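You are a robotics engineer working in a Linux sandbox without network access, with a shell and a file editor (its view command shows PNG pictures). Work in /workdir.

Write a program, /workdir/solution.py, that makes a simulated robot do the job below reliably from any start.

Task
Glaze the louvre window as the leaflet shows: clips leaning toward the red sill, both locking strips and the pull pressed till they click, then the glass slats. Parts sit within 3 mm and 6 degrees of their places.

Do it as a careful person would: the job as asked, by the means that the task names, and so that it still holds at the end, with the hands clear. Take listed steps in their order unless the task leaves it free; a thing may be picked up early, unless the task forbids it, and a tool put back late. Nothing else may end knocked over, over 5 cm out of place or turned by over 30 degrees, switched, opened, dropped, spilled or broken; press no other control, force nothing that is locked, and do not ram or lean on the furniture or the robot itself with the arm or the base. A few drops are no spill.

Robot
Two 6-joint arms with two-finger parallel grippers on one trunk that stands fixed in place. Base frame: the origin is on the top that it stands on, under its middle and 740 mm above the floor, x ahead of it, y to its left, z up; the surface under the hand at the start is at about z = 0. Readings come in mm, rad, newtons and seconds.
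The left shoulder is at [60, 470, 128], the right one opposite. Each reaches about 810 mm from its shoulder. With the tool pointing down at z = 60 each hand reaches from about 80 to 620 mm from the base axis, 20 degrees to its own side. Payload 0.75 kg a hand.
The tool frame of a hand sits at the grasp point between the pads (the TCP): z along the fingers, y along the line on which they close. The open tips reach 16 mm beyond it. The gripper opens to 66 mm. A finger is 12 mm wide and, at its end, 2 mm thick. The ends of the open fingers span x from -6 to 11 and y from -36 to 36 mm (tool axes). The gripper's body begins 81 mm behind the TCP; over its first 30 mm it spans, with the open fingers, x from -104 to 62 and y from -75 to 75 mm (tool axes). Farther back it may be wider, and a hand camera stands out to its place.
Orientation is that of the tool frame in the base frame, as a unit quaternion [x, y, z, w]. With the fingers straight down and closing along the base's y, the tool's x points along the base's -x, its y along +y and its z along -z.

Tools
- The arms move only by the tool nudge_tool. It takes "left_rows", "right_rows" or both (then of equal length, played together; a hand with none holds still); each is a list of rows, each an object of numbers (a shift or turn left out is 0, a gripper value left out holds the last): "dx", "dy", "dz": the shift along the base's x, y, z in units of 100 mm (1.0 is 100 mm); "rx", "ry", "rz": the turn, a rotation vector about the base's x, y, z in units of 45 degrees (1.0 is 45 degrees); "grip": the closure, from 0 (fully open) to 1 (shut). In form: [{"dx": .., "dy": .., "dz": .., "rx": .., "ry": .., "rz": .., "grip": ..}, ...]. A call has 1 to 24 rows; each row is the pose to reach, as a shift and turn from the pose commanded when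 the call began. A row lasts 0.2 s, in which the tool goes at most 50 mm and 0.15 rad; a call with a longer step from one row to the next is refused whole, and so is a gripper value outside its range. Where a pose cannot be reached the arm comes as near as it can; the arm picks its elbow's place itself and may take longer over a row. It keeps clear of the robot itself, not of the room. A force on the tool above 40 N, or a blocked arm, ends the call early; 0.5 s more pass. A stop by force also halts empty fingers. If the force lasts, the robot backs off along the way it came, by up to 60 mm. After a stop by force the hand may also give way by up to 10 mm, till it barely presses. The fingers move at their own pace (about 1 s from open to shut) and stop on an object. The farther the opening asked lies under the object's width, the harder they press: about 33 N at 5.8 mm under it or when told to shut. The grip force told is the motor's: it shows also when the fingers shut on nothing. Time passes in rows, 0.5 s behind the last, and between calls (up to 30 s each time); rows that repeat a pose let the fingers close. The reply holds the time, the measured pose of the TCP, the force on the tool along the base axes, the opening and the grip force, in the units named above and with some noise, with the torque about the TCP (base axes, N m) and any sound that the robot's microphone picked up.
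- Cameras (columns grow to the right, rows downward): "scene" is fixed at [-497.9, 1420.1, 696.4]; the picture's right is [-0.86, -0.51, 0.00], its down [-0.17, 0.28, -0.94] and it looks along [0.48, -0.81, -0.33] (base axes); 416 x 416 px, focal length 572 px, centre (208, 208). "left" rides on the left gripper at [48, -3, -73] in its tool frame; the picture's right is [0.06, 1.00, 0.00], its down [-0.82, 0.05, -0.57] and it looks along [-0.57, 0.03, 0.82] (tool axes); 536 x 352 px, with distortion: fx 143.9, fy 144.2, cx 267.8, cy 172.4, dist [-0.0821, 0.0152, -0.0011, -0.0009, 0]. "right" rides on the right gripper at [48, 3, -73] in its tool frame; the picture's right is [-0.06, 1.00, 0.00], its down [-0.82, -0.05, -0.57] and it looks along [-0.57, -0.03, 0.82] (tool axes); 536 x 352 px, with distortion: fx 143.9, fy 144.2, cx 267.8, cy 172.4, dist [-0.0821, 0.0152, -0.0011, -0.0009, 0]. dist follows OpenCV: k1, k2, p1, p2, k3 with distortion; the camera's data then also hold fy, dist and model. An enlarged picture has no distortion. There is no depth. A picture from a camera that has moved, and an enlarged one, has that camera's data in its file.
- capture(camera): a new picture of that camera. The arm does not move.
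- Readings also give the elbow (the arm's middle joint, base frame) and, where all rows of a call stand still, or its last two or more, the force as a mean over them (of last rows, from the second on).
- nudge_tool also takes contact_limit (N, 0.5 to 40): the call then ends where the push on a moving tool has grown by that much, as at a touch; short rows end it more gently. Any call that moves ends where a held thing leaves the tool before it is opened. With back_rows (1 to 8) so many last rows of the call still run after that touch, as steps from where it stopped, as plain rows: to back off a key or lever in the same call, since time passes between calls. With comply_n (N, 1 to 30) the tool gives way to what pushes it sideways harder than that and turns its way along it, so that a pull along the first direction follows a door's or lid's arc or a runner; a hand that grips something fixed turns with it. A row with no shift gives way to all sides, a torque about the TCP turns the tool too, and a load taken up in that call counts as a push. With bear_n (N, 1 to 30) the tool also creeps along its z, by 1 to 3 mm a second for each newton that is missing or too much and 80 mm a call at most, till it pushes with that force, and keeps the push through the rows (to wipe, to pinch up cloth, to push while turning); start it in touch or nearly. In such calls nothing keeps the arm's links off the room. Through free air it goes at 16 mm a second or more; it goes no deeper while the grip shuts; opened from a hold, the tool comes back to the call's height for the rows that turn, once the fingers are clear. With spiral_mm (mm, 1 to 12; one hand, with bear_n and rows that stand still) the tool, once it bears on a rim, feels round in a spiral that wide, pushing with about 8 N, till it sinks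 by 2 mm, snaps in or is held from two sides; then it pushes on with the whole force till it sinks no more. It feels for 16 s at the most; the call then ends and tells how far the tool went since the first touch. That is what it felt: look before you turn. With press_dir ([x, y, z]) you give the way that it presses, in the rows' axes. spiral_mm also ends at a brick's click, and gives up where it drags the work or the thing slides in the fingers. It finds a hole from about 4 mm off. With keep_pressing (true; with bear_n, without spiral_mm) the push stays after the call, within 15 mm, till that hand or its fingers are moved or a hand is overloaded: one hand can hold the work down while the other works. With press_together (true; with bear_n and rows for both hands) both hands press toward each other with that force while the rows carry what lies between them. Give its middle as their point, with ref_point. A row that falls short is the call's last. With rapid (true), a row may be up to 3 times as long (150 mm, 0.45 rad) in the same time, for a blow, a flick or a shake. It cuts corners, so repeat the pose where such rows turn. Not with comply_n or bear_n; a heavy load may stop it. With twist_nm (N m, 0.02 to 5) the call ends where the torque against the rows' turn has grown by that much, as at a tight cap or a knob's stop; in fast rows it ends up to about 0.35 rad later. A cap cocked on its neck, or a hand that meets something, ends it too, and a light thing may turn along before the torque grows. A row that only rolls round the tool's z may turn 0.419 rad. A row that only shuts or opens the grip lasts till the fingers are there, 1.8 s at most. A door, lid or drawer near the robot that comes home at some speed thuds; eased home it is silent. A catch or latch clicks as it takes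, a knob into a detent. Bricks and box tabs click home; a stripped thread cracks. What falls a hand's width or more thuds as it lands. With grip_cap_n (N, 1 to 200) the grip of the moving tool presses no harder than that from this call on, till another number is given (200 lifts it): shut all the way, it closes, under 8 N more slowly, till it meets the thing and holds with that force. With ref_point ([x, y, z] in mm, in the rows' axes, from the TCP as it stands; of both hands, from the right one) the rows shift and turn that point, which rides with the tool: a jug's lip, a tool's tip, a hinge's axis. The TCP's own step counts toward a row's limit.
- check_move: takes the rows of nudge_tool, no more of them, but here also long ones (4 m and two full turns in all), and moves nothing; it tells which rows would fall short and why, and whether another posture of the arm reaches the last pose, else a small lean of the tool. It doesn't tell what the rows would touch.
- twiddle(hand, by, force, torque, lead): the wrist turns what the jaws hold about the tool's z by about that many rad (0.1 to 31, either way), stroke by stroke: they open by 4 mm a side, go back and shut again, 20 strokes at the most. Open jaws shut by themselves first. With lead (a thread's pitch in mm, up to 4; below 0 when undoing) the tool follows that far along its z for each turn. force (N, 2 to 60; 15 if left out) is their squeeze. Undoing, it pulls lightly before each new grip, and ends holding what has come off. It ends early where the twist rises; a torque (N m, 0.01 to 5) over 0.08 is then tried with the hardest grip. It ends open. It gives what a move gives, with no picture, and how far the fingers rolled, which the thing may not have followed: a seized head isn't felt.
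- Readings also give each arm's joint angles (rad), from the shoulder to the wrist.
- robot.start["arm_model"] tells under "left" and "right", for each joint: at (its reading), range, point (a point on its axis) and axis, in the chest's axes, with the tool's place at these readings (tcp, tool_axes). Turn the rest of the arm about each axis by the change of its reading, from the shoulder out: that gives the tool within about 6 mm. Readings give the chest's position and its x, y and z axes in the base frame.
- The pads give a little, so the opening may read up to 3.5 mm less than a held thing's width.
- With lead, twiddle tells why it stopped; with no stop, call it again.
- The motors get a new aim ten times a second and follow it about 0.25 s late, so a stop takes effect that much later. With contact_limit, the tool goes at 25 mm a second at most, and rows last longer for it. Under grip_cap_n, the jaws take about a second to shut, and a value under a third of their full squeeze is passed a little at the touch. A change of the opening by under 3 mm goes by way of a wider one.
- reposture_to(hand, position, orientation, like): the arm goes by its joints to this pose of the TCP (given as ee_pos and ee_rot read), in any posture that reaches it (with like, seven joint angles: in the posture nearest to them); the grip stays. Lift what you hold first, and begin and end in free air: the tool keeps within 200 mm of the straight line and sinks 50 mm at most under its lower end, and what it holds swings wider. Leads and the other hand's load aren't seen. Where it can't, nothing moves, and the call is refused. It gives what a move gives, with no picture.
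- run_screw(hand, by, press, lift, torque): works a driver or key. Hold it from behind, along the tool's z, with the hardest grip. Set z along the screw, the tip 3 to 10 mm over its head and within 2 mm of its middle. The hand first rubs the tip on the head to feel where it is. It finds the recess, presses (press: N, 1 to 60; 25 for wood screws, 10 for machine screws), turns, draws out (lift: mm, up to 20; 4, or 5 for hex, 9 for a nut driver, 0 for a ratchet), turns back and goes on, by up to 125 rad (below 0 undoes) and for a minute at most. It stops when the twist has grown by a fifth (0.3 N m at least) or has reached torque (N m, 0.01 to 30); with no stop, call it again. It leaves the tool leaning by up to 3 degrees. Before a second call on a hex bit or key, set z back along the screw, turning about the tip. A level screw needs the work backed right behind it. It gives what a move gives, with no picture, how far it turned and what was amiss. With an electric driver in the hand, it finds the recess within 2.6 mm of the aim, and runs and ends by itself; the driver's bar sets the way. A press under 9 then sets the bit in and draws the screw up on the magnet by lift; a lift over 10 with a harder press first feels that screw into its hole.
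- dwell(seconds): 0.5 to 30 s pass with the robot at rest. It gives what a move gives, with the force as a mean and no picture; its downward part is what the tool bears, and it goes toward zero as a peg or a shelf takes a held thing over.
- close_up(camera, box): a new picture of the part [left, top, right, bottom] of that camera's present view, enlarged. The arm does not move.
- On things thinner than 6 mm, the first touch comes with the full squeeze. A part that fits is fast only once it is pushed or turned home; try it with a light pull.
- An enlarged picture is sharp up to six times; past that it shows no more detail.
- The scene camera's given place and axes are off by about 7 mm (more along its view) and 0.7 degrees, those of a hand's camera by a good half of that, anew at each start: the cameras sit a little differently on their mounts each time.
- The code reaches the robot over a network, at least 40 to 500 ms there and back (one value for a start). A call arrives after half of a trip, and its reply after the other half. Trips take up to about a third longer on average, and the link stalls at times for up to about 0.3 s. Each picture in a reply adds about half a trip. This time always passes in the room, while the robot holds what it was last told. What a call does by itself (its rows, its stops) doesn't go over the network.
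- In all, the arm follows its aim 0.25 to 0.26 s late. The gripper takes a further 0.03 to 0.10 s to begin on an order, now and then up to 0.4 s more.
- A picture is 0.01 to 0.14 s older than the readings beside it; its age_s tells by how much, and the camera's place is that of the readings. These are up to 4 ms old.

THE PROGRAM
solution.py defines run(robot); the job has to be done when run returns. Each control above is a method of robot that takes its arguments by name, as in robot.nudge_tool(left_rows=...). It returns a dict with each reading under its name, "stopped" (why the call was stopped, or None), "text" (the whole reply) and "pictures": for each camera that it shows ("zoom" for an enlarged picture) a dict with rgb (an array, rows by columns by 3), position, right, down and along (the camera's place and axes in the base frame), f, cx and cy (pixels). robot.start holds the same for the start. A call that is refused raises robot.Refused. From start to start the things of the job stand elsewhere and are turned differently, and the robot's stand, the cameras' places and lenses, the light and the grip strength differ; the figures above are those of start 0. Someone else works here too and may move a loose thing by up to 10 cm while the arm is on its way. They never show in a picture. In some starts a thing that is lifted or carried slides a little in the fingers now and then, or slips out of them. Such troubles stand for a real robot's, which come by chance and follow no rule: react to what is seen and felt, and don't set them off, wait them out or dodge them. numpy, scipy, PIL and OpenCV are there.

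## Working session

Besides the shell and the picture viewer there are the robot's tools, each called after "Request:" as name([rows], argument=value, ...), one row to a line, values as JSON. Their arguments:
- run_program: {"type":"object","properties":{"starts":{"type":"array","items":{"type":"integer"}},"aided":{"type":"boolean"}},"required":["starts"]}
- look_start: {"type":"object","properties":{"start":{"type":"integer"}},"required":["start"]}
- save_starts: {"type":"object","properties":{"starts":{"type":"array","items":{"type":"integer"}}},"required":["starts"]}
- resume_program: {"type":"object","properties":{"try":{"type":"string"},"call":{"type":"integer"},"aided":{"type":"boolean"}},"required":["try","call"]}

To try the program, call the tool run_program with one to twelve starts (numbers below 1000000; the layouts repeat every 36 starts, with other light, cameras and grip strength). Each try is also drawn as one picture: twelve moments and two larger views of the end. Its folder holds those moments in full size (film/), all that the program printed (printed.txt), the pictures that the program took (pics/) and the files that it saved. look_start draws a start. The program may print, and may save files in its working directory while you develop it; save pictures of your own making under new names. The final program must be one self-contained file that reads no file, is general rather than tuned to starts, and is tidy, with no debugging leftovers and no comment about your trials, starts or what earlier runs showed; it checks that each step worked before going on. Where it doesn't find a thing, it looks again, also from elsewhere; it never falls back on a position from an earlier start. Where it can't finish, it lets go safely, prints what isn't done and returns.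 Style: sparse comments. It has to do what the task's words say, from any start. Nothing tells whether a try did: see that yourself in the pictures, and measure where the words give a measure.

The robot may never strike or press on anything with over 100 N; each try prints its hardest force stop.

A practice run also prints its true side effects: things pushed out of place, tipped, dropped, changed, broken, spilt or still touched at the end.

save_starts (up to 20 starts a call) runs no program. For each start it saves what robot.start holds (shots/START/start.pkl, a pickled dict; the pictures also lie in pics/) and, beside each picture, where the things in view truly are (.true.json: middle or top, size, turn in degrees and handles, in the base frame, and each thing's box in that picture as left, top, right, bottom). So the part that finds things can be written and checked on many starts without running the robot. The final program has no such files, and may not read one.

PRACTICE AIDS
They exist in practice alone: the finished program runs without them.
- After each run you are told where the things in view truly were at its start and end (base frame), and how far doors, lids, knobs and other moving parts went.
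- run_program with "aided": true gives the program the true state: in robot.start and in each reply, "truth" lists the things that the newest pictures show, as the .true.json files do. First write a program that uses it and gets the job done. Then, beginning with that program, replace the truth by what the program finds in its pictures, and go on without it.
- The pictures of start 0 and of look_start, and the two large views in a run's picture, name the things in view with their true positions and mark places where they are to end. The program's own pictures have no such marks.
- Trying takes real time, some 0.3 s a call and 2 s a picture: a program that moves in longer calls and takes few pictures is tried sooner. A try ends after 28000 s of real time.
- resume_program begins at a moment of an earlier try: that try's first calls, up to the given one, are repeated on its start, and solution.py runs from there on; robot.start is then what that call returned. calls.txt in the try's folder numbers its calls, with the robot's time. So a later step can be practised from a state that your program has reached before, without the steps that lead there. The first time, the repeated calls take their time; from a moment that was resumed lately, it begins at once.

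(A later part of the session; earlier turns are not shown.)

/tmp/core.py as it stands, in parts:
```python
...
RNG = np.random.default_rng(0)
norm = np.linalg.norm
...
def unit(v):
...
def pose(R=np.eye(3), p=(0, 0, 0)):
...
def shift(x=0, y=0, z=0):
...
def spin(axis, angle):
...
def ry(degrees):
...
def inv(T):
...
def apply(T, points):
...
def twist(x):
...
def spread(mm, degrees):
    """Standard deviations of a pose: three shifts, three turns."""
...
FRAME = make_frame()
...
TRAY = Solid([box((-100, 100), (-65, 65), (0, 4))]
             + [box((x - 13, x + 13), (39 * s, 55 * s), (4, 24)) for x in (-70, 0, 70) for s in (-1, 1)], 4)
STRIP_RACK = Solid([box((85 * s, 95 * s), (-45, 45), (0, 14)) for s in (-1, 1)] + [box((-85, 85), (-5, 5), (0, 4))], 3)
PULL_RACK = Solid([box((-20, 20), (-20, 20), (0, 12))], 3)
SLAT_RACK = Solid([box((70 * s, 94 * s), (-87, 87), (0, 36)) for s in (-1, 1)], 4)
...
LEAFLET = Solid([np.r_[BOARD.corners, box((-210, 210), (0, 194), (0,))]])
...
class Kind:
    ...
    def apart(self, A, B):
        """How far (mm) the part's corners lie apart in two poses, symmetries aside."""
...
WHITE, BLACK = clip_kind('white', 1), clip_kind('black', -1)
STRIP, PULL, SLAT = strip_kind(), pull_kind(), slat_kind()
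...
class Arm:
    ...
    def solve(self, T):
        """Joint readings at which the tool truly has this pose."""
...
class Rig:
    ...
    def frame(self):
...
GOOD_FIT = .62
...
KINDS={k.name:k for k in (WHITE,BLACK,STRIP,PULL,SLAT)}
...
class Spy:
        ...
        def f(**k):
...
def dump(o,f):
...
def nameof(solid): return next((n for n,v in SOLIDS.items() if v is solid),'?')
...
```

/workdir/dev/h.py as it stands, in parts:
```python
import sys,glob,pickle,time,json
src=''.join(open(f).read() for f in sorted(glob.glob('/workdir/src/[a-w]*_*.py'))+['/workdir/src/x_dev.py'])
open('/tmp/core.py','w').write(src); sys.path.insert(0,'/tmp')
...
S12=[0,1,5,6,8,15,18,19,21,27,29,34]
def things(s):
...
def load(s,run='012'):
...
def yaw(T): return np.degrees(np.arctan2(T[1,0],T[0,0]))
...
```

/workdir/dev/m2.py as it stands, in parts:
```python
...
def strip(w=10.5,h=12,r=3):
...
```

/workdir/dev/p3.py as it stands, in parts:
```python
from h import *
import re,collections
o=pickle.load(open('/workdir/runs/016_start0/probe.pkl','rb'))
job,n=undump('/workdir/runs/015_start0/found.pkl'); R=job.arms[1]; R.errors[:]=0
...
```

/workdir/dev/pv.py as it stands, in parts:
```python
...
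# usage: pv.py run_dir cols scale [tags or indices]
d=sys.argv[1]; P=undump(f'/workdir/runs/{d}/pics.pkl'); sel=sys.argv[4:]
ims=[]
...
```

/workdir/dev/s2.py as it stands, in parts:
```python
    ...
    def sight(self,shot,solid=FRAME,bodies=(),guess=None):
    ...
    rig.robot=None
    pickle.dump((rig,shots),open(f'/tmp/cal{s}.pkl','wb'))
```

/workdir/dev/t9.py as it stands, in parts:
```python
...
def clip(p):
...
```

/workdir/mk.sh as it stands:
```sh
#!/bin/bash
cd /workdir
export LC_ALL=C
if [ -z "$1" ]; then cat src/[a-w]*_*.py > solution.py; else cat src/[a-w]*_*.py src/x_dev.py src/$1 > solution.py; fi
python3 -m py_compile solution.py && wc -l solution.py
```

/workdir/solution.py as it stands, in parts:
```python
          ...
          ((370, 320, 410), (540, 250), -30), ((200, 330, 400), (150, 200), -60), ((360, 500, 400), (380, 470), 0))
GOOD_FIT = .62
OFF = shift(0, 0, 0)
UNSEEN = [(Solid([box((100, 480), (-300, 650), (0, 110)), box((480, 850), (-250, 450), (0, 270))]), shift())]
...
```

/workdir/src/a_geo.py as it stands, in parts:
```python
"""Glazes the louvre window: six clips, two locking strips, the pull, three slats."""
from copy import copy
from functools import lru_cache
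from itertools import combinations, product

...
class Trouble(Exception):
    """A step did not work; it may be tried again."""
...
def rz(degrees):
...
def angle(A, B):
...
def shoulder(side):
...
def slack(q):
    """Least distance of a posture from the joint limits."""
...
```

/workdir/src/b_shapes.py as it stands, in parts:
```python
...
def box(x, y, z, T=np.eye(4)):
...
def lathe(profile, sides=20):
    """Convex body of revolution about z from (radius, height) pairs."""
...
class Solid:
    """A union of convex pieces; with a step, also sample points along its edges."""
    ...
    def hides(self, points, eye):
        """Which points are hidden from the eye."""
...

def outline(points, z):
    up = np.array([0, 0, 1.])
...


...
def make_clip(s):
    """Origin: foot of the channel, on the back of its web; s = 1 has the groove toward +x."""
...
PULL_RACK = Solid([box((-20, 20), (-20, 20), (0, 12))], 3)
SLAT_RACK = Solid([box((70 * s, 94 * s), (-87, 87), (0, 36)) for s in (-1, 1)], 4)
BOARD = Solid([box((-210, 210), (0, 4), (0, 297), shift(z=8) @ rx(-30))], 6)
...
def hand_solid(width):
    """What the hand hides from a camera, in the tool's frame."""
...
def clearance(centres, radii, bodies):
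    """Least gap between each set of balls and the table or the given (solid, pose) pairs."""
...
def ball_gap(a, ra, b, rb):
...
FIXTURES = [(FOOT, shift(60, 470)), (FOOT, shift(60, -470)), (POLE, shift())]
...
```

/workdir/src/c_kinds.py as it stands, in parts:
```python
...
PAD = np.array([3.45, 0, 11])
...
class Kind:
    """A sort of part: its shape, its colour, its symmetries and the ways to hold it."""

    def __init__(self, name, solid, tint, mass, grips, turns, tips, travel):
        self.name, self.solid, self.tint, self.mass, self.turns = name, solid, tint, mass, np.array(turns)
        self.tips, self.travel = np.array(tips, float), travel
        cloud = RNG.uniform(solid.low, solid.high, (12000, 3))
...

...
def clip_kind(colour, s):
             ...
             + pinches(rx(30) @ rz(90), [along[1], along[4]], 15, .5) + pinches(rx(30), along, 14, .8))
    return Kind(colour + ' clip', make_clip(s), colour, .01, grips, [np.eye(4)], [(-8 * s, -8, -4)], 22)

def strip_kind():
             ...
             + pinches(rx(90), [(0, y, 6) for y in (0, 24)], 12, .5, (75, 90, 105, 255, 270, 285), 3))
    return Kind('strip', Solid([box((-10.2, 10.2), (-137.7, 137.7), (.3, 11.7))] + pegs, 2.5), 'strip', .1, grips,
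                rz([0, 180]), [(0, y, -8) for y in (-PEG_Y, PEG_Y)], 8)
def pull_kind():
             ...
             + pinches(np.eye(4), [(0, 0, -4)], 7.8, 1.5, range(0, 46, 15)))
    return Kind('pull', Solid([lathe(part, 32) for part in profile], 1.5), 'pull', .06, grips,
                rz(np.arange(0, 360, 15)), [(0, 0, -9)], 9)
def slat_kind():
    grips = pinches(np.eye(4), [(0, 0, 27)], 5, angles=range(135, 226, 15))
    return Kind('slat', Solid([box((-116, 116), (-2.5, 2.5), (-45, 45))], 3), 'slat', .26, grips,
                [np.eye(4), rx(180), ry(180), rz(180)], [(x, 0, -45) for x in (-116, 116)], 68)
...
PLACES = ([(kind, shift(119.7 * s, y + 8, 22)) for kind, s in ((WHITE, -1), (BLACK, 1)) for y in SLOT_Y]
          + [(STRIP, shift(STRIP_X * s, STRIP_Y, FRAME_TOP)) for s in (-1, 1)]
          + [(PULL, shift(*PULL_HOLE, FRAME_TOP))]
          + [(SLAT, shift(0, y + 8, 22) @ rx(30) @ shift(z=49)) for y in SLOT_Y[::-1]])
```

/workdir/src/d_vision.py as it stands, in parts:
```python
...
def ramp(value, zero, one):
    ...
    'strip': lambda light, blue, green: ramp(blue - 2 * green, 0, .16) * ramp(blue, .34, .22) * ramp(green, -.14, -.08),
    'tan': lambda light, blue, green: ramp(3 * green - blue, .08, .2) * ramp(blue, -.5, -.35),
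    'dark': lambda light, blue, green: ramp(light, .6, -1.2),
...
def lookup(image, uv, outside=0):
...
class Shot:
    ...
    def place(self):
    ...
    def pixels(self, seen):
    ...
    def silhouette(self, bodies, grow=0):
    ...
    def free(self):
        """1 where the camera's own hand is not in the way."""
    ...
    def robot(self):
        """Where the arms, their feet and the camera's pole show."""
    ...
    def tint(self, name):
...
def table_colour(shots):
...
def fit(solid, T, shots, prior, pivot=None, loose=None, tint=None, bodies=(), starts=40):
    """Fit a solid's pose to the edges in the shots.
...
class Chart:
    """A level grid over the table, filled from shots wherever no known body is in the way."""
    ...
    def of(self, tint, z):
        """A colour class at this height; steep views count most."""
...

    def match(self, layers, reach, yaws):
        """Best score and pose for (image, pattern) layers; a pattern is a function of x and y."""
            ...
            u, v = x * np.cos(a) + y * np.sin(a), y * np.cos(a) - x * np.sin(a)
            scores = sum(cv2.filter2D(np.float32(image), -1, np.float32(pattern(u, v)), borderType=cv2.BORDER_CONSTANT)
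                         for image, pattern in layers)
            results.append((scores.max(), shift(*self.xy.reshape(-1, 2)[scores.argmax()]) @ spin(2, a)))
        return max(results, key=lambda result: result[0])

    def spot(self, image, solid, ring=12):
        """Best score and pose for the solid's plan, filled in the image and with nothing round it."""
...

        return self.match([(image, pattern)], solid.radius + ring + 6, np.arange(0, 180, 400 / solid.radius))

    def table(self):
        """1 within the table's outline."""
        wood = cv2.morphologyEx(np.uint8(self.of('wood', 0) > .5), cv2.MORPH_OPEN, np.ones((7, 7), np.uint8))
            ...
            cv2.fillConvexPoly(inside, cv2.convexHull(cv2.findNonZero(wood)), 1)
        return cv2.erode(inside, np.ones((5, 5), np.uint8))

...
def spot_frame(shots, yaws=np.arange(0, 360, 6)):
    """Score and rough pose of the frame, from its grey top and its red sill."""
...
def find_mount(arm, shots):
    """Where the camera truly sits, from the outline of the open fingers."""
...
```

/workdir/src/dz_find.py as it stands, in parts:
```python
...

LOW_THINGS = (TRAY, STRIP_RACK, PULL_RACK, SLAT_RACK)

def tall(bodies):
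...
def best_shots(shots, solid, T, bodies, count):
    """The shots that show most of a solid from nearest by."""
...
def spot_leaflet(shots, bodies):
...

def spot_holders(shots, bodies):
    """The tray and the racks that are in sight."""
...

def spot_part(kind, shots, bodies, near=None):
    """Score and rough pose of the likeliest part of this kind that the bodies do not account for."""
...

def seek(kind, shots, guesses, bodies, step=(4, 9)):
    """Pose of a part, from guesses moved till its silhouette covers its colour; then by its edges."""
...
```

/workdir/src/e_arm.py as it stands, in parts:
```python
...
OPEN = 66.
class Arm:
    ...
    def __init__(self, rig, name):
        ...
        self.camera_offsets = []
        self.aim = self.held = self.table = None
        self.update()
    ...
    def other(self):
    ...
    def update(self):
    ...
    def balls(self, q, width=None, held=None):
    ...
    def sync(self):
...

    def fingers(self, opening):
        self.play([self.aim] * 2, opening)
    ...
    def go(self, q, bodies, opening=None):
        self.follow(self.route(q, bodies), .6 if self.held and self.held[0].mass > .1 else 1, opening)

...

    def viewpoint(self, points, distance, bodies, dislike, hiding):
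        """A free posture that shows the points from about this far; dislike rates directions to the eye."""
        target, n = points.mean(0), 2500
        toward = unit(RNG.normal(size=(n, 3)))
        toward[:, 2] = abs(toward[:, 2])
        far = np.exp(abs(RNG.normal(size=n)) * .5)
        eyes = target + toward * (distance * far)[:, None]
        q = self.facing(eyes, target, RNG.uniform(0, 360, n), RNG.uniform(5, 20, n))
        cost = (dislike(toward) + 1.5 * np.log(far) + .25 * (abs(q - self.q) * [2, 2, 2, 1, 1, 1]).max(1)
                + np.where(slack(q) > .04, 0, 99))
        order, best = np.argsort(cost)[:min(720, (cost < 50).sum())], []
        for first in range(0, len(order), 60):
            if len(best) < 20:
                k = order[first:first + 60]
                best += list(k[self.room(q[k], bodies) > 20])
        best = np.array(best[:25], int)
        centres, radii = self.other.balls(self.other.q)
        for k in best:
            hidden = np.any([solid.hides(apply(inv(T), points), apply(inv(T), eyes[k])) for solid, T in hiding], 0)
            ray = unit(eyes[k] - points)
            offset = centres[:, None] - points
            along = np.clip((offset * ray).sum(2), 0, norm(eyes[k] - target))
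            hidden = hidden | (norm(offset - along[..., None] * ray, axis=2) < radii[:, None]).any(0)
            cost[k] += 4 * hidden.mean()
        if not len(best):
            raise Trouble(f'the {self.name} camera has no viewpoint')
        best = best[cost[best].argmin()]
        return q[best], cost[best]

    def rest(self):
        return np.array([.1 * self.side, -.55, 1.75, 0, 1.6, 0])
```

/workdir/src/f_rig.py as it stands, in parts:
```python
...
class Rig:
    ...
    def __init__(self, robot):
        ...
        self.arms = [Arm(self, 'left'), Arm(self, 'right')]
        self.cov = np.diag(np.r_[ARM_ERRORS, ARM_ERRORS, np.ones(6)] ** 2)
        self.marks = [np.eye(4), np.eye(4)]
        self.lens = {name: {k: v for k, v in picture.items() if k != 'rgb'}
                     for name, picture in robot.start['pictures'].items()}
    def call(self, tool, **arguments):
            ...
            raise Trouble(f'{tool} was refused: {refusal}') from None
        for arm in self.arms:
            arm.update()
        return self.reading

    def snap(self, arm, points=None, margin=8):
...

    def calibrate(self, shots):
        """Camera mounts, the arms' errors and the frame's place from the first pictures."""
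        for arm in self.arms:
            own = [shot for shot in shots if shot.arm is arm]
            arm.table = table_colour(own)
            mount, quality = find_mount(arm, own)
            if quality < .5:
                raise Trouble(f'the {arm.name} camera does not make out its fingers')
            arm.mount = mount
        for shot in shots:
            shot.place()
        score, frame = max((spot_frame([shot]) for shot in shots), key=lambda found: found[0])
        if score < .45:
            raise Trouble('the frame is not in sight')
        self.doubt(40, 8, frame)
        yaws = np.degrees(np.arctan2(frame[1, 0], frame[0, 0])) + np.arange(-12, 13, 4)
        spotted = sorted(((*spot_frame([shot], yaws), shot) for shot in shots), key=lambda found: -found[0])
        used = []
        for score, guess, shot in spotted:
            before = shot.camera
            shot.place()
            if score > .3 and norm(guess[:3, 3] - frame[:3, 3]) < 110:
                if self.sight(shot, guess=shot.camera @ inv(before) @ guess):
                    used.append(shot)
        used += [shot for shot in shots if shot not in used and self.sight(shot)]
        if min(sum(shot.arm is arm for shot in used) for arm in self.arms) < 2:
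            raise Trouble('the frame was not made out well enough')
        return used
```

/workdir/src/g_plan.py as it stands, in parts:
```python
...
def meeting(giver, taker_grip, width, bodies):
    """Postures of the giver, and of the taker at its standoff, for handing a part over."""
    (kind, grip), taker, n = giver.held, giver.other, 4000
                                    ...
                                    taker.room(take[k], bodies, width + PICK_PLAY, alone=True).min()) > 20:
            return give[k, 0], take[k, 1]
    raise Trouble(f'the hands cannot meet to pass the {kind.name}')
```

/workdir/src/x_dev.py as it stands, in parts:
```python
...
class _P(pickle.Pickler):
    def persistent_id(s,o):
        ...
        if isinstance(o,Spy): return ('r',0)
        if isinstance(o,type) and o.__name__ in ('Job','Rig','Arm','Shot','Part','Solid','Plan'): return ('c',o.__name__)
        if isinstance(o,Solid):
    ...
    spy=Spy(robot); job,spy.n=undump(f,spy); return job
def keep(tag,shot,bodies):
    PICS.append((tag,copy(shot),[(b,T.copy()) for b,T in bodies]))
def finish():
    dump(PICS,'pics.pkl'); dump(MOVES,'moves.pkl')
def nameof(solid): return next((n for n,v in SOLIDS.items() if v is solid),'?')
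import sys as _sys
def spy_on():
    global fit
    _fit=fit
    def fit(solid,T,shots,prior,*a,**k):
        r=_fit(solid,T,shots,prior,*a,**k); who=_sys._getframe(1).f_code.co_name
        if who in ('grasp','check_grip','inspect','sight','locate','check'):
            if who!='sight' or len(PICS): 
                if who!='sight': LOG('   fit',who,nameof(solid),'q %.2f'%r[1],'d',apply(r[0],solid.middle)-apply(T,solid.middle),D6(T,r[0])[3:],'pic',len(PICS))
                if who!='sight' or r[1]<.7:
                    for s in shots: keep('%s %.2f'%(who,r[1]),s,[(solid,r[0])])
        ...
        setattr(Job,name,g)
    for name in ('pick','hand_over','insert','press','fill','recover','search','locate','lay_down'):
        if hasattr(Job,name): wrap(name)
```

```bash
cd /workdir; python3 - <<'E'
s=open('src/dz_find.py').read()
a=s.index("def spot_holders("); b=s.index("def spot_part(")
s=s[:a]+'''def spot_holder(solid, shots, bodies):
    """Score and pose of the tray or of a rack."""
    chart = Chart(shots, 3, bodies)
    score, T = chart.spot(chart.of('tan', 4 if solid is TRAY else solid.high[2]) * chart.table(), solid)
    doubt = spread((3, 3, .1), (.1, .1, 250 / solid.radius))
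    return score, fit(solid, T, best_shots(shots, solid, T, bodies, 3), doubt, T, spread(1.5, .3), bodies=bodies)[0]


'''+s[b:]
a=s.index("def seek(")
s=s[:a]+'''def cover_search(kind, shots, centre, bodies):
    """Some poses near a centre in which the part's silhouette covers its colour, each with its score."""
    maps = []
    for shot in shots:
        image = 2 * shot.tint('pull' if kind is PULL else 'grey') - 1
        others = shot.silhouette(tall(bodies), 1) | shot.robot()
        maps.append(np.where(others, np.minimum(image, 0) / 2, image) * shot.free())
    middle = shift(*kind.centre)

    def cover(T, blur):
        total = 0
        for shot, image in zip(shots, maps):
            view = np.float32(inv(shot.camera) @ T)
            k = (unit(apply(inv(view @ middle), np.zeros(3))) @ kind.views.T).argmax(-1)
            sigma = blur * shot.f / max(np.median(view[..., 2, 3]), 50)
            found = lookup(cv2.GaussianBlur(image, (0, 0), sigma), shot.pixels(apply(view, kind.patches[k])))
            total = total + found.mean(-1) * kind.areas[k]
        return total / len(shots)

    turns = Rotation.from_quat(RNG.normal(size=(4000, 4))).as_matrix()
    T = pose(turns, centre + RNG.normal(size=(4000, 3)) * 4) @ inv(middle)
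    T = T[np.argsort(-cover(T, 3))[:60]]
    for scale in np.geomspace(1, .15, 12):
        steps = RNG.normal(size=(len(T), 16, 6)) * spread(4, 9) * scale * RNG.random((len(T), 16, 1))
        steps[:, 0] = 0
        tries = T[:, None] @ middle @ twist(steps) @ inv(middle)
        scores = cover(tries, .5 + 2 * scale)
        T, scores = tries[np.arange(len(T)), scores.argmax(1)], scores.max(1)
    chosen = []
    for k in np.argsort(-scores):
        if len(chosen) < 5 and scores[k] > scores.max() - .25 and all(kind.apart(T[k], other) > 9 for other, _ in chosen):
            chosen.append((T[k], scores[k]))
    return chosen


def seek(kind, shots, rough, bodies):
    """Pose of a part that lies about here, in whatever way, and the share of its edges that were found."""
    doubt = kind.doubt(2, 4)
    if kind is SLAT:
        guesses, doubt = [(rough, 0)], spread((6, 3, 2), (1.5, .7, 2))
    elif kind is STRIP:
        level = shift(*rough[:2, 3]) @ spin(2, np.arctan2(-rough[0, 1], rough[1, 1]))
        guesses = [(level @ shift(z=z) @ ry(roll) @ shift(z=-6), bonus)
                   for z, roll, bonus in ((20, 0, .04), (14, 0, .04), (6, 180, 0), (10, 90, -.06), (10, -90, -.06))]
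        doubt = spread((2.5, 6, 2), (2, 1.5, 1.5))
    else:
        guesses = cover_search(kind, shots, apply(rough, kind.centre), bodies)
    results = []
    for guess, bonus in guesses:
        T, quality, _ = fit(kind.solid, guess, shots, doubt, loose=spread(1.2, .25), bodies=bodies)
        sunk = max(0, -apply(T, kind.solid.corners)[:, 2].min() - 3)
        results.append((quality + bonus / 2 - .02 * sunk, T, quality))
    return max(results, key=lambda result: result[0])[1:]
'''
open('src/dz_find.py','w').write(s)
s=open('src/d_vision.py').read()
s=s.replace("ramp(3 * green - blue, .08, .2) * ramp(blue, -.5, -.35),","ramp(3 * green - blue, .06, .18) * ramp(blue, -.5, -.35) * ramp(light, -.4, .1),")
open('src/d_vision.py','w').write(s)
E
cd dev; export OMP_NUM_THREADS=1; cat > q6.py <<'E'
from h import *
core.LOG=lambda *a: print('   ',*a)
ims=[]; E=[]
USE=int(os.environ.get('TRAY',1))
for s in list(map(int,sys.argv[1:])) or S12:
    rig,shots=pickle.load(open(f'/tmp/cal{s}.pkl','rb'))
    for sh in shots: sh.place()
    TT=things(s); f=lambda n:[t for t in TT if n in t['name']]
    t=time.time(); B=[(FRAME,rig.frame)]
    sc,L=spot_leaflet(shots,B); B.append((LEAFLET,L))
    sc,T=spot_holder(TRAY,shots,B); out='%d tray'%s
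    if USE:
        rig.doubt(8,3,T,1)
        for sh in best_shots(shots,TRAY,T,B,7):
            ok=rig.sight(sh,TRAY,B); q,m,S=rig.last; out+=' %d:%.2f/%.0f%s'%(shots.index(sh),q,m@np.linalg.solve(S,m),'' if ok else 'X')
        for sh in shots: sh.place()
        T=rig.marks[1]; B[0]=(FRAME,rig.frame)
    print(out,T[:2,3],'frame',rig.frame[:2,3]-f('frame')[0]['centre'][:2])
    B.append((TRAY,T)); out=''; P=[]
    for kind,n in ((SLAT,3),(STRIP,2),(PULL,1),(WHITE,3),(BLACK,3)):
        for i in range(n+(s<2)):
            sc,T=spot_part(kind,shots,B)
            if i==n: out+=' (next %.2f)'%sc; continue
            T,q=seek(kind,best_shots(shots,kind.solid,T,B,3),T,B); B.append((kind.solid,T)); P.append((kind.name,T))
            c=apply(T,kind.solid.middle); tr=min(f(kind.name.split()[-1] if kind is not SLAT else 'glass'),key=lambda t:norm(c-t['centre']))
            e=c-tr['centre']; E.append((kind.name,*e))
            out+=' %s %.2f/%.2f %s t%.0f'%(kind.name[:2],sc,q,','.join('%.0f'%x for x in e),np.degrees(np.arccos(T[2,2]))-tr['tilt'])
    print('  ',out); out=''
    for solid in (SLAT_RACK,PULL_RACK,STRIP_RACK):
        sc,T=spot_holder(solid,shots,B); B.append((solid,T)); out+=' %.2f %s %.0f'%(sc,T[:2,3].round(),yaw(T))
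    print('  ',out,'%.1fs'%(time.time()-t))
    pickle.dump([(nameof(a),b) for a,b in B],open(f'/tmp/fur{s}.pkl','wb'))
for n in KINDS:
    e=np.array([x[1:] for x in E if x[0]==n]); print(n,np.median(e,0),1.48*np.median(abs(e-np.median(e,0)),0))
E
python3 q6.py 0 1 5 6 8 15 > /tmp/o1 & python3 q6.py 18 19 21 27 29 34 > /tmp/o2; wait; cat /tmp/o1 /tmp/o2
```

```text
0 tray 2:0.86/0 1:0.84/0 9:0.80/1 3:0.79/1 7:0.75/0 10:0.75/2 [ 323.88 -380.84] frame [-2.2   0.27]
    sl 0.89/0.83 -3,1,3 t0 sl 0.89/0.84 -4,1,2 t1 sl 0.86/0.94 -3,1,3 t0 (next 0.69) st 0.55/0.93 -3,-1,-2 t2 st 0.53/0.84 -3,1,1 t2 (next 0.44) pu 0.76/0.68 1,5,-1 t29 (next 0.06) wh 0.63/0.75 -3,-0,2 t-1 wh 0.62/0.70 -2,-1,4 t2 wh 0.59/0.77 -3,-1,1 t3 (next 0.09) bl 0.54/0.85 -3,-0,3 t-0 bl 0.53/0.85 -3,-1,-2 t2 bl 0.52/0.81 -3,-1,0 t-2 (next 0.06)
    0.37 [314. 321.] 90 0.64 [ 479. -300.] -1 0.32 [ 352. -236.] 0 16.2s
1 tray 1:0.79/1 9:0.81/4 11:0.79/3 3:0.86/1 5:0.91/0 10:0.80/3 7:0.87/0 [ 271.31 -232.84] frame [ 0.32 -1.67]
    sl 0.92/0.83 3,-2,2 t0 sl 0.86/0.95 3,-1,2 t0 sl 0.58/0.39 419,-902,2 t1 (next 0.55) st 0.49/0.82 -2,-2,-1 t1 st 0.48/0.84 -3,-2,3 t0 (next 0.41) pu 0.78/0.74 -2,-4,-3 t2 (next 0.05) wh 0.68/0.30 -132,715,-34 t82 wh 0.61/0.74 -1,-4,6 t5 wh 0.57/0.65 -6,-2,1 t-6 (next 0.53) bl 0.54/0.65 -3,-4,3 t-6 bl 0.54/0.91 -3,-0,1 t0 bl 0.54/0.80 -8,-5,0 t5 (next 0.01)
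    0.38 [268. 461.] 90 0.60 [ 428. -153.] 0 0.12 [277. 471.] 90 17.8s
5 tray 9:0.89/1 1:0.88/0 10:0.85/0 3:0.83/1 5:0.83/4 7:0.84/1 2:0.85/1 [ 272.54 -229.  ] frame [0.05 1.42]
    sl 0.93/0.84 1,1,3 t0 sl 0.87/0.90 2,2,2 t0 sl 0.57/0.41 418,-898,4 t1 st 0.56/0.81 -1,1,1 t-0 st 0.48/0.80 -1,2,-3 t2 pu 0.73/0.82 -4,-0,-1 t6 wh 0.78/0.34 71,670,22 t-20 wh 0.63/0.88 -3,-1,4 t1 wh 0.59/0.84 -4,-0,1 t1 bl 0.55/0.82 -2,2,-0 t2 bl 0.51/0.82 -3,2,4 t-17 bl 0.48/0.89 -3,2,-1 t-1
    0.35 [267. 464.] 90 0.66 [ 429. -149.] -1 0.15 [303. -85.] -0 17.8s
6 tray 9:0.85/0 2:0.82/1 1:0.80/1 5:0.88/1 3:0.82/0 7:0.86/0 10:0.82/2 [ 330.24 -228.86] frame [3.51 2.22]
    sl 0.94/0.79 2,2,0 t1 sl 0.93/0.90 2,1,3 t0 sl 0.88/0.92 2,1,2 t0 st 0.50/0.82 4,2,0 t2 st 0.45/0.88 8,2,-0 t4 pu 0.76/0.78 9,1,2 t11 wh 0.63/0.63 10,10,-15 t33 wh 0.60/0.76 3,1,-2 t6 wh 0.58/0.82 7,2,4 t-2 bl 0.56/0.80 8,2,-5 t-12 bl 0.55/0.83 5,1,-1 t1 bl 0.51/0.85 6,1,0 t-1
    0.34 [319. 465.] 90 0.56 [ 487. -148.] -0 0.18 [360. -83.] 0 20.4s
8 tray 9:0.75/0 2:0.85/1 1:0.79/0 3:0.77/0 5:0.82/0 7:0.82/0 10:0.81/2 [ 323.2  -281.52] frame [-1.12 -1.27]
    sl 0.92/0.79 -0,-2,1 t1 sl 0.90/0.81 -1,-1,3 t0 sl 0.86/0.86 -0,-1,3 t0 st 0.50/0.82 0,-1,-2 t2 st 0.47/0.51 -392,-45,-5 t179 pu 0.78/0.75 -1,-2,-5 t1 wh 0.66/0.82 -2,-1,1 t2 wh 0.61/0.78 -1,-0,4 t-2 wh 0.50/0.71 -2,-1,-0 t2 bl 0.55/0.82 -1,-1,-2 t-1 bl 0.53/0.83 -3,-0,1 t-1 bl 0.52/0.78 -3,-0,-0 t2
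    0.31 [315. 411.] 90 0.60 [ 477. -201.] -0 0.11 [300. 418.] 90 19.5s
15 tray 9:0.78/0 1:0.79/0 2:0.89/0 3:0.80/0 7:0.89/0 10:0.77/1 5:0.85/2 [ 323.31 -276.48] frame [-7.93  4.23]
    sl 0.89/0.92 -11,5,1 t0 sl 0.89/0.83 -13,5,-0 t1 sl 0.86/0.93 -12,3,1 t1 st 0.52/0.84 -2,5,1 t2 st 0.43/0.44 -354,-153,7 t-179 pu 0.78/0.77 -3,7,1 t3 wh 0.65/0.80 -5,9,2 t-2 wh 0.64/0.86 -1,6,1 t5 wh 0.60/0.79 -4,1,3 t-3 bl 0.54/0.84 -1,1,5 t-3 bl 0.53/0.87 1,7,-2 t1 bl 0.53/0.85 -1,2,-1 t-1
    0.32 [306. 419.] 91 0.52 [ 478. -194.] 1 0.20 [ 351. -131.] 1 19.4s
white clip [-1.97 -0.26  1.54] [2.23 1.92 2.98]
black clip [-2.54  0.37  0.1 ] [1.1  2.   2.05]
strip [-2.29  0.08  0.07] [2.18 2.44 2.31]
pull [-1.74  0.29 -1.04] [2.81 4.89 2.91]
slat [0.43 0.71 1.71] [3.65 2.83 1.24]
18 tray 9:0.87/0 1:0.84/0 3:0.82/0 11:0.77/2 5:0.85/4 2:0.76/0 10:0.83/1 [ 269.54 -230.87] frame [-5.97  0.13]
    sl 0.93/0.95 -7,-1,-0 t0 sl 0.88/0.85 -8,-1,1 t1 sl 0.62/0.39 408,85,2 t0 st 0.47/0.82 -3,1,-3 t1 st 0.46/0.86 -6,0,0 t2 pu 0.76/0.79 -3,-1,-5 t6 wh 0.64/0.29 119,723,4 t-6 wh 0.63/0.88 -6,0,0 t-2 wh 0.63/0.77 -6,-1,1 t0 bl 0.56/0.82 -7,0,-8 t1 bl 0.55/0.78 -5,-1,1 t1 bl 0.53/0.84 -6,-1,1 t6
    0.33 [260. 463.] 90 0.61 [ 425. -151.] 0 0.12 [264. 471.] 90 13.7s
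19 tray 9:0.90/1 1:0.86/2 2:0.89/2 5:0.85/1 3:0.74/2 10:0.78/4 7:0.82/1 [ 327.14 -231.36] frame [ 3.21 -0.07]
    sl 0.93/0.70 4,0,1 t1 sl 0.90/0.90 5,1,2 t1 sl 0.87/0.87 5,0,1 t0 st 0.51/0.80 5,-0,-4 t1 st 0.39/0.91 2,-1,0 t1 pu 0.79/0.86 1,0,-2 t3 wh 0.62/0.92 1,-1,1 t3 wh 0.60/0.86 2,-1,0 t5 wh 0.57/0.91 3,-1,6 t1 bl 0.53/0.90 3,-0,4 t-0 bl 0.53/0.90 4,-1,-2 t-1 bl 0.53/0.90 -0,-1,1 t-0
    0.37 [319. 468.] 90 0.52 [ 482. -153.] -0 0.18 [357. -84.] -0 17.4s
21 tray 9:0.87/0 1:0.87/1 2:0.88/0 3:0.79/0 5:0.92/1 10:0.84/2 7:0.88/0 [ 327.97 -278.88] frame [2.57 0.88]
    sl 0.92/0.81 2,1,2 t0 sl 0.91/0.92 3,1,0 t1 sl 0.85/0.92 3,1,2 t0 st 0.53/0.87 6,0,-3 t1 st 0.49/0.91 3,2,-2 t2 pu 0.81/0.78 5,1,-1 t3 wh 0.63/0.83 4,-0,2 t-1 wh 0.61/0.88 4,1,2 t-3 wh 0.60/0.80 5,2,1 t1 bl 0.56/0.89 4,0,1 t-0 bl 0.54/0.80 5,1,-1 t1 bl 0.51/0.86 5,2,-4 t-0
    0.30 [316. 422.] 90 0.55 [ 485. -200.] -1 0.06 [305. 408.] 90 18.7s
27 tray 9:0.82/0 1:0.89/1 2:0.84/1 3:0.80/1 5:0.82/3 10:0.79/2 7:0.91/0 [ 334.74 -278.17] frame [6.52 2.73]
    sl 0.91/0.89 3,3,1 t0 sl 0.90/0.74 2,2,3 t0 sl 0.85/0.86 2,2,3 t0 st 0.52/0.85 10,3,-3 t2 st 0.50/0.94 9,3,1 t1 pu 0.79/0.63 9,1,-6 t-37 wh 0.62/0.81 11,4,-1 t-0 wh 0.61/0.81 7,5,7 t-8 wh 0.60/0.85 11,3,0 t-2 bl 0.52/0.86 8,-0,0 t-1 bl 0.49/0.81 10,1,-1 t-0 bl 0.48/0.91 9,1,2 t-0
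    0.30 [321. 413.] 91 0.53 [ 489. -197.] 0 0.12 [327. 429.] 91 21.0s
29 tray 1:0.86/1 2:0.91/1 9:0.88/1 10:0.80/1 3:0.86/2 5:0.87/4 7:0.89/1 [ 325.97 -277.07] frame [3.31 3.02]
    sl 0.91/0.86 5,3,3 t0 sl 0.90/0.90 5,3,0 t0 sl 0.85/0.88 5,4,1 t0 st 0.55/0.89 1,5,4 t1 st 0.50/0.88 3,4,0 t1 pu 0.81/0.85 1,2,-1 t2 wh 0.60/0.82 2,3,1 t1 wh 0.59/0.87 -0,3,1 t-0 wh 0.56/0.90 4,6,4 t0 bl 0.58/0.89 2,3,0 t-4 bl 0.56/0.84 2,2,-2 t3 bl 0.55/0.80 3,3,-3 t-1
    0.34 [323. 418.] 90 0.33 [ 486. -199.] 1 0.13 [ 358. -132.] -1 19.3s
34 tray 9:0.81/0 1:0.87/1 2:0.87/0 10:0.79/0 3:0.84/0 5:0.84/1 7:0.88/0 [ 326.17 -277.18] frame [-2.69  3.81]
    sl 0.92/0.84 -7,4,1 t1 sl 0.89/0.87 -6,3,1 t0 sl 0.86/0.94 -6,3,1 t0 st 0.44/0.83 2,3,-3 t2 st 0.44/0.79 0,4,1 t0 pu 0.79/0.81 -1,5,1 t2 wh 0.58/0.88 0,0,5 t-1 wh 0.57/0.85 2,4,2 t-1 wh 0.49/0.59 3,4,2 t15 bl 0.56/0.89 -2,5,3 t1 bl 0.50/0.85 1,3,2 t-3 bl 0.44/0.67 -4,6,6 t-3
    0.31 [312. 414.] 91 0.55 [ 480. -196.] -1 0.10 [316. 423.] 91 19.5s
white clip [3.08 2.29 1.65] [2.58 3.21 1.77]
black clip [2.54 1.05 0.4 ] [3.75 2.32 2.51]
strip [ 2.14  2.11 -1.09] [3.44 2.46 2.76]
pull [ 0.99  0.8  -1.2 ] [4.64 1.48 1.73]
slat [2.57 2.04 1.34] [3.39 1.86 1.17]
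```

```bash
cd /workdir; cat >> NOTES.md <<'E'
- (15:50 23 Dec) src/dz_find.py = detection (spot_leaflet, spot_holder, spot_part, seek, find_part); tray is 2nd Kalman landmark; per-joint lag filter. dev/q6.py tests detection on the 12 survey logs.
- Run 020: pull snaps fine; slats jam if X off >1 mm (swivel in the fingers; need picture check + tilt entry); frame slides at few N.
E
python3 - <<'E'
s=open('src/d_vision.py').read()
s=s.replace("def match(self, layers, reach, yaws):","def match(self, layers, reach, yaws, allowed=1):")
s=s.replace('''            scores = sum(cv2.filter2D(np.float32(image), -1, np.float32(pattern(u, v)), borderType=cv2.BORDER_CONSTANT)
                         for image, pattern in layers)
''','''            scores = allowed * sum(cv2.filter2D(np.float32(image), -1, np.float32(pattern(u, v)),
                                                borderType=cv2.BORDER_CONSTANT) for image, pattern in layers)
''')
s=s.replace("def spot(self, image, solid, ring=12):","def spot(self, image, solid, allowed, ring=12):")
s=s.replace("np.arange(0, 180, 400 / solid.radius))","np.arange(0, 180, 400 / solid.radius), allowed)")
s=s.replace('''    def table(self):
        """1 within the table's outline."""''','''    def table(self, margin):
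        """1 within the table's outline, less a margin."""''').replace("return cv2.erode(inside, np.ones((5, 5), np.uint8))","return cv2.erode(inside, np.ones((2 * int(margin / self.cell) + 1,) * 2, np.uint8))")
s=s.replace('''    def table(self, margin)''','''    def within(self, reach, point):
        return norm(self.xy - point[:2], axis=2) < reach

    def table(self, margin)''')
open('src/d_vision.py','w').write(s)

s=open('src/dz_find.py').read()
s=s.replace('''    score, T = chart.spot(chart.of('tan', 4 if solid is TRAY else solid.high[2]) * chart.table(), solid)
''','''    allowed = chart.table(20) * ~np.any([chart.within(other.radius * .8, T[:, 3]) for other, T in bodies
                                         if other in LOW_THINGS + (FRAME,)], 0)
    score, T = chart.spot(chart.of('tan', 4 if solid is TRAY else solid.high[2]), solid, allowed)
''')
a=s.index("def spot_part("); b=s.index("def cover_search(")
s=s[:a]+'''def spot_part(kind, shots, bodies, near):
    """Score and rough pose of the likeliest part of this kind that the bodies do not account for."""
    chart = Chart(shots, 3, tall(bodies))
    allowed = chart.table(12 + kind.solid.radius / 4)
    if near is not None:
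        allowed = allowed * chart.within(220, near)
    if kind is SLAT:
        score, T = chart.spot(np.min([chart.of('slat', z) for z in (45, 68, 90)], 0), kind.solid, allowed, 24)
        return score, T @ shift(z=51)
    if kind is STRIP:
        score, T = chart.spot(chart.of('strip', 21), kind.solid, allowed)
        return score, T @ shift(z=9)
    image = chart.of('pull' if kind is PULL else 'grey', 14) * allowed
    if kind is not PULL:
        pale = cv2.GaussianBlur(chart.of('white', 14), (0, 0), 4) / (cv2.GaussianBlur(image, (0, 0), 4) + 1e-3)
        image = image * ((pale > .3) == (kind is WHITE))
    scores = cv2.GaussianBlur(np.float32(image), (0, 0), kind.solid.radius / 3 / chart.cell)
    return scores.max(), shift(*chart.xy.reshape(-1, 2)[scores.argmax()], 13) @ shift(*-kind.centre)


'''+s[b:]
s+='''

def find_part(kind, shots, bodies, near=None):
    """Pose of one more part of this kind, or None."""
    best, tried = (.45, None), []
    for _ in range(3):
        score, rough = spot_part(kind, shots, bodies + tried, near)
        if score < .15:
            break
        T, quality = seek(kind, best_shots(shots, kind.solid, rough, bodies, 3), rough, bodies)
        LOG('   find', kind.name, '%.2f %.2f' % (score, quality), apply(T, kind.solid.middle).round())
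        best = max(best, (quality, T), key=lambda found: found[0])
        if quality > GOOD_FIT:
            break
        tried.append((Solid([box(*zip(kind.solid.low - 8, kind.solid.high + 8))]), rough))
    return best[1]
'''
s=s.replace("LOW_THINGS = (","GOOD_FIT = .62\nLOW_THINGS = (")
open('src/dz_find.py','w').write(s)

s=open('src/b_shapes.py').read()
s=s.replace('''def outline(points, z):''','''def joined(bodies):
    """One solid made of several (solid, pose) pairs."""
    whole = Solid([apply(T, piece) for solid, T in bodies for piece in solid.pieces])
    whole.at = np.concatenate([apply(T, solid.at) for solid, T in bodies])
    whole.sharp = np.concatenate([solid.sharp for solid, _ in bodies])
    whole.tangent, *whole.normals = np.concatenate(
        [np.array([solid.tangent, *solid.normals]) @ T[:3, :3].T for solid, T in bodies], 1)
    return whole


def outline(points, z):''')
s=s.replace("SLAT_RACK = Solid([box((70 * s, 94 * s), (-87, 87), (0, 36)) for s in (-1, 1)], 4)","SLAT_RACK = Solid([box((70 * s, 94 * s), (-87, 87), (0, 36)) for s in (-1, 1)] + [box((-70, 70), (-5, 5), (0, 4))], 4)")
open('src/b_shapes.py','w').write(s)

s=open('src/c_kinds.py').read()
s=s.replace("def __init__(self, name, solid, tint, mass, grips, turns, tips, travel):\n        self.name, self.solid, self.tint, self.mass, self.turns = name, solid, tint, mass, np.array(turns)\n        self.tips, self.travel = np.array(tips, float), travel",
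"def __init__(self, name, solid, mass, grips, turns, tips, travel):\n        self.name, self.solid, self.mass, self.turns = name, solid, mass, np.array(turns)\n        self.tips, self.travel, self.long = np.array(tips, float), travel, len(tips) > 1")
s=s.replace("make_clip(s), colour, .01","make_clip(s), .01").replace("2.5), 'strip', .1","2.5), .1").replace("1.5), 'pull', .06","1.5), .06").replace("3), 'slat', .26","3), .26")
s=s.replace("its shape, its colour, its symmetries and the ways to hold it","its shape, its symmetries, the ways to hold it, and the tips that enter first")
open('src/c_kinds.py','w').write(s)

s=open('src/f_rig.py').read()
a=s.index("    def calibrate(")
s=s[:a]+'''    def calibrate(self, shots):
        """Camera mounts, the arms' errors and the frame's place from the first pictures."""
        self.cov = np.diag(np.r_[ARM_ERRORS, ARM_ERRORS, np.ones(6)] ** 2)
        for arm in self.arms:
            own = [shot for shot in shots if shot.arm is arm]
            arm.table, arm.errors = table_colour(own), np.zeros(23)
            arm.mount, quality = find_mount(arm, own)
            if quality < .5:
                arm.mount = arm.given_mount
                raise Trouble(f'the {arm.name} camera does not make out its fingers')
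        used = self.find_frame(shots)
        if min(sum(shot.arm is arm for shot in used) for arm in self.arms) < 2:
            raise Trouble('the frame was not made out well enough')

    def find_frame(self, shots, fitted=()):
        """Find the frame anywhere in these shots; gives those in which it was measured."""
        for shot in shots:
            shot.place()
        score, frame = max((spot_frame([shot]) for shot in shots), key=lambda found: found[0])
        if score < .45:
            raise Trouble('the frame is not in sight')
        self.doubt(40, 8, frame)
        yaws = np.degrees(np.arctan2(frame[1, 0], frame[0, 0])) + np.arange(-12, 13, 4)
        spotted = sorted(((*spot_frame([shot], yaws), shot) for shot in shots), key=lambda found: -found[0])
        used = []
        for score, guess, shot in spotted:
            before = shot.camera
            shot.place()
            guess = shot.camera @ inv(before) @ guess
            if score > .3 and norm(guess[:3, 3] - self.frame[:3, 3]) < 110:
                if self.sight(shot, FRAME, [(solid, guess @ T) for solid, T in fitted], guess):
                    used.append(shot)
        if not used:
            raise Trouble('the frame was not made out')
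        bodies = [(solid, self.frame @ T) for solid, T in fitted]
        return used + [shot for shot in shots if shot not in used and self.sight(shot, FRAME, bodies)]
'''
s=s.replace("        self.cov = np.diag(np.r_[ARM_ERRORS, ARM_ERRORS, np.ones(6)] ** 2)\n        self.marks = [np.eye(4), np.eye(4)]\n","        self.cov, self.marks, self.clicks = None, [np.eye(4), np.eye(4)], 0\n")
s=s.replace("        for arm in self.arms:\n            arm.update()\n        return self.reading","        for arm in self.arms:\n            arm.update()\n        self.clicks += bool(re.search('heard:.*(snap|click)', self.reading['text']))\n        return self.reading")
open('src/f_rig.py','w').write(s)
s=open('src/a_geo.py').read()
s=s.replace("from copy import copy","import re\nfrom copy import copy").replace("combinations, product","product")
open('src/a_geo.py','w').write(s)

s=open('src/e_arm.py').read()
a=s.index("    def viewpoint(")
s=s[:a]+'''    def viewpoint(self, points, distance, bodies, dislike, hiding):
        """A free posture that shows the points from about this far; dislike rates directions to the eye."""
        target, n = points.mean(0), 4000
        toward = unit(RNG.normal(size=(n, 3)))
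        toward[:, 2] = abs(toward[:, 2])
        far = np.exp(abs(RNG.normal(size=n)) * .5)
        eyes = target + toward * (distance * far)[:, None]
        q = self.facing(eyes, target, RNG.uniform(0, 360, n), RNG.uniform(0, 20, n))
        cost = dislike(toward) + 1.5 * np.log(far) + .25 * (abs(q - self.q) * [2, 2, 2, 1, 1, 1]).max(1)
        order, best = np.flatnonzero(slack(q) > .04), []
        order = order[np.argsort(cost[order])]
        for first in range(0, len(order), 60):
            if len(best) < 40:
                k = order[first:first + 60]
                best += list(k[self.room(q[k], bodies) > 20])
        if not best:
            raise Trouble(f'the {self.name} camera has no viewpoint')
        centres, radii = self.other.balls(self.other.q)
        for k in best:
            tool = self.tool(q[k])
            seen = apply(inv(tool @ self.mount), points)
            hidden = (abs(seen[:, :2]) > seen[:, 2:] * (1.4, 1.15)).any(1)
            for solid, T in hiding + [(hand_solid(round(OPEN)), tool)]:
                hidden |= solid.hides(apply(inv(T), points), apply(inv(T), eyes[k]))
            ray, offset = unit(eyes[k] - points), centres[:, None] - points
            along = np.clip((offset * ray).sum(2), 0, norm(eyes[k] - target))
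            hidden |= (norm(offset - along[..., None] * ray, axis=2) < radii[:, None]).any(0)
            cost[k] += 5 * hidden.mean()
        return q[min(best, key=lambda k: cost[k])]

    def rest(self, turn=.1):
        return np.array([turn * self.side, -.55, 1.75, 0, 1.6, 0])
'''
s=s.replace("self.aim = self.held = self.table = None","self.aim = self.held = self.table = self.way_out = None")
open('src/e_arm.py','w').write(s)
E
cat > src/h_job.py <<'E'


# ---------------------------------------------------------------- looking about

# Eye, target and roll of the left camera for a look round; the right one mirrors them.
SURVEY = (((320, 220, 410), (330, 50), 0), ((190, 70, 400), (360, 0), 60), ((330, 160, 370), (340, -10), -140),
          ((370, 320, 410), (540, 250), -30), ((200, 330, 400), (150, 200), -60), ((360, 500, 400), (380, 470), 0))
UNSEEN = [(Solid([box((100, 480), (-300, 650), (0, 110)), box((480, 850), (-250, 450), (0, 270))]), shift())]


class Part:
    def __init__(self, kind, T):
        self.kind, self.T, self.home, self.place, self.tries = kind, T, T, None, 0

    def corners(self, grow):
        return box(*zip(self.kind.solid.low - grow, self.kind.solid.high + grow), self.T)

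    def points(self):
        return apply(self.T, self.kind.balls[:, :3])


class Scene:
    """What is known to be on the table, and the looks that tell it."""

    def __init__(self, robot):
        self.rig = Rig(robot)
        self.arms = self.rig.arms
        self.parts, self.furniture, self.carried = [], [], None

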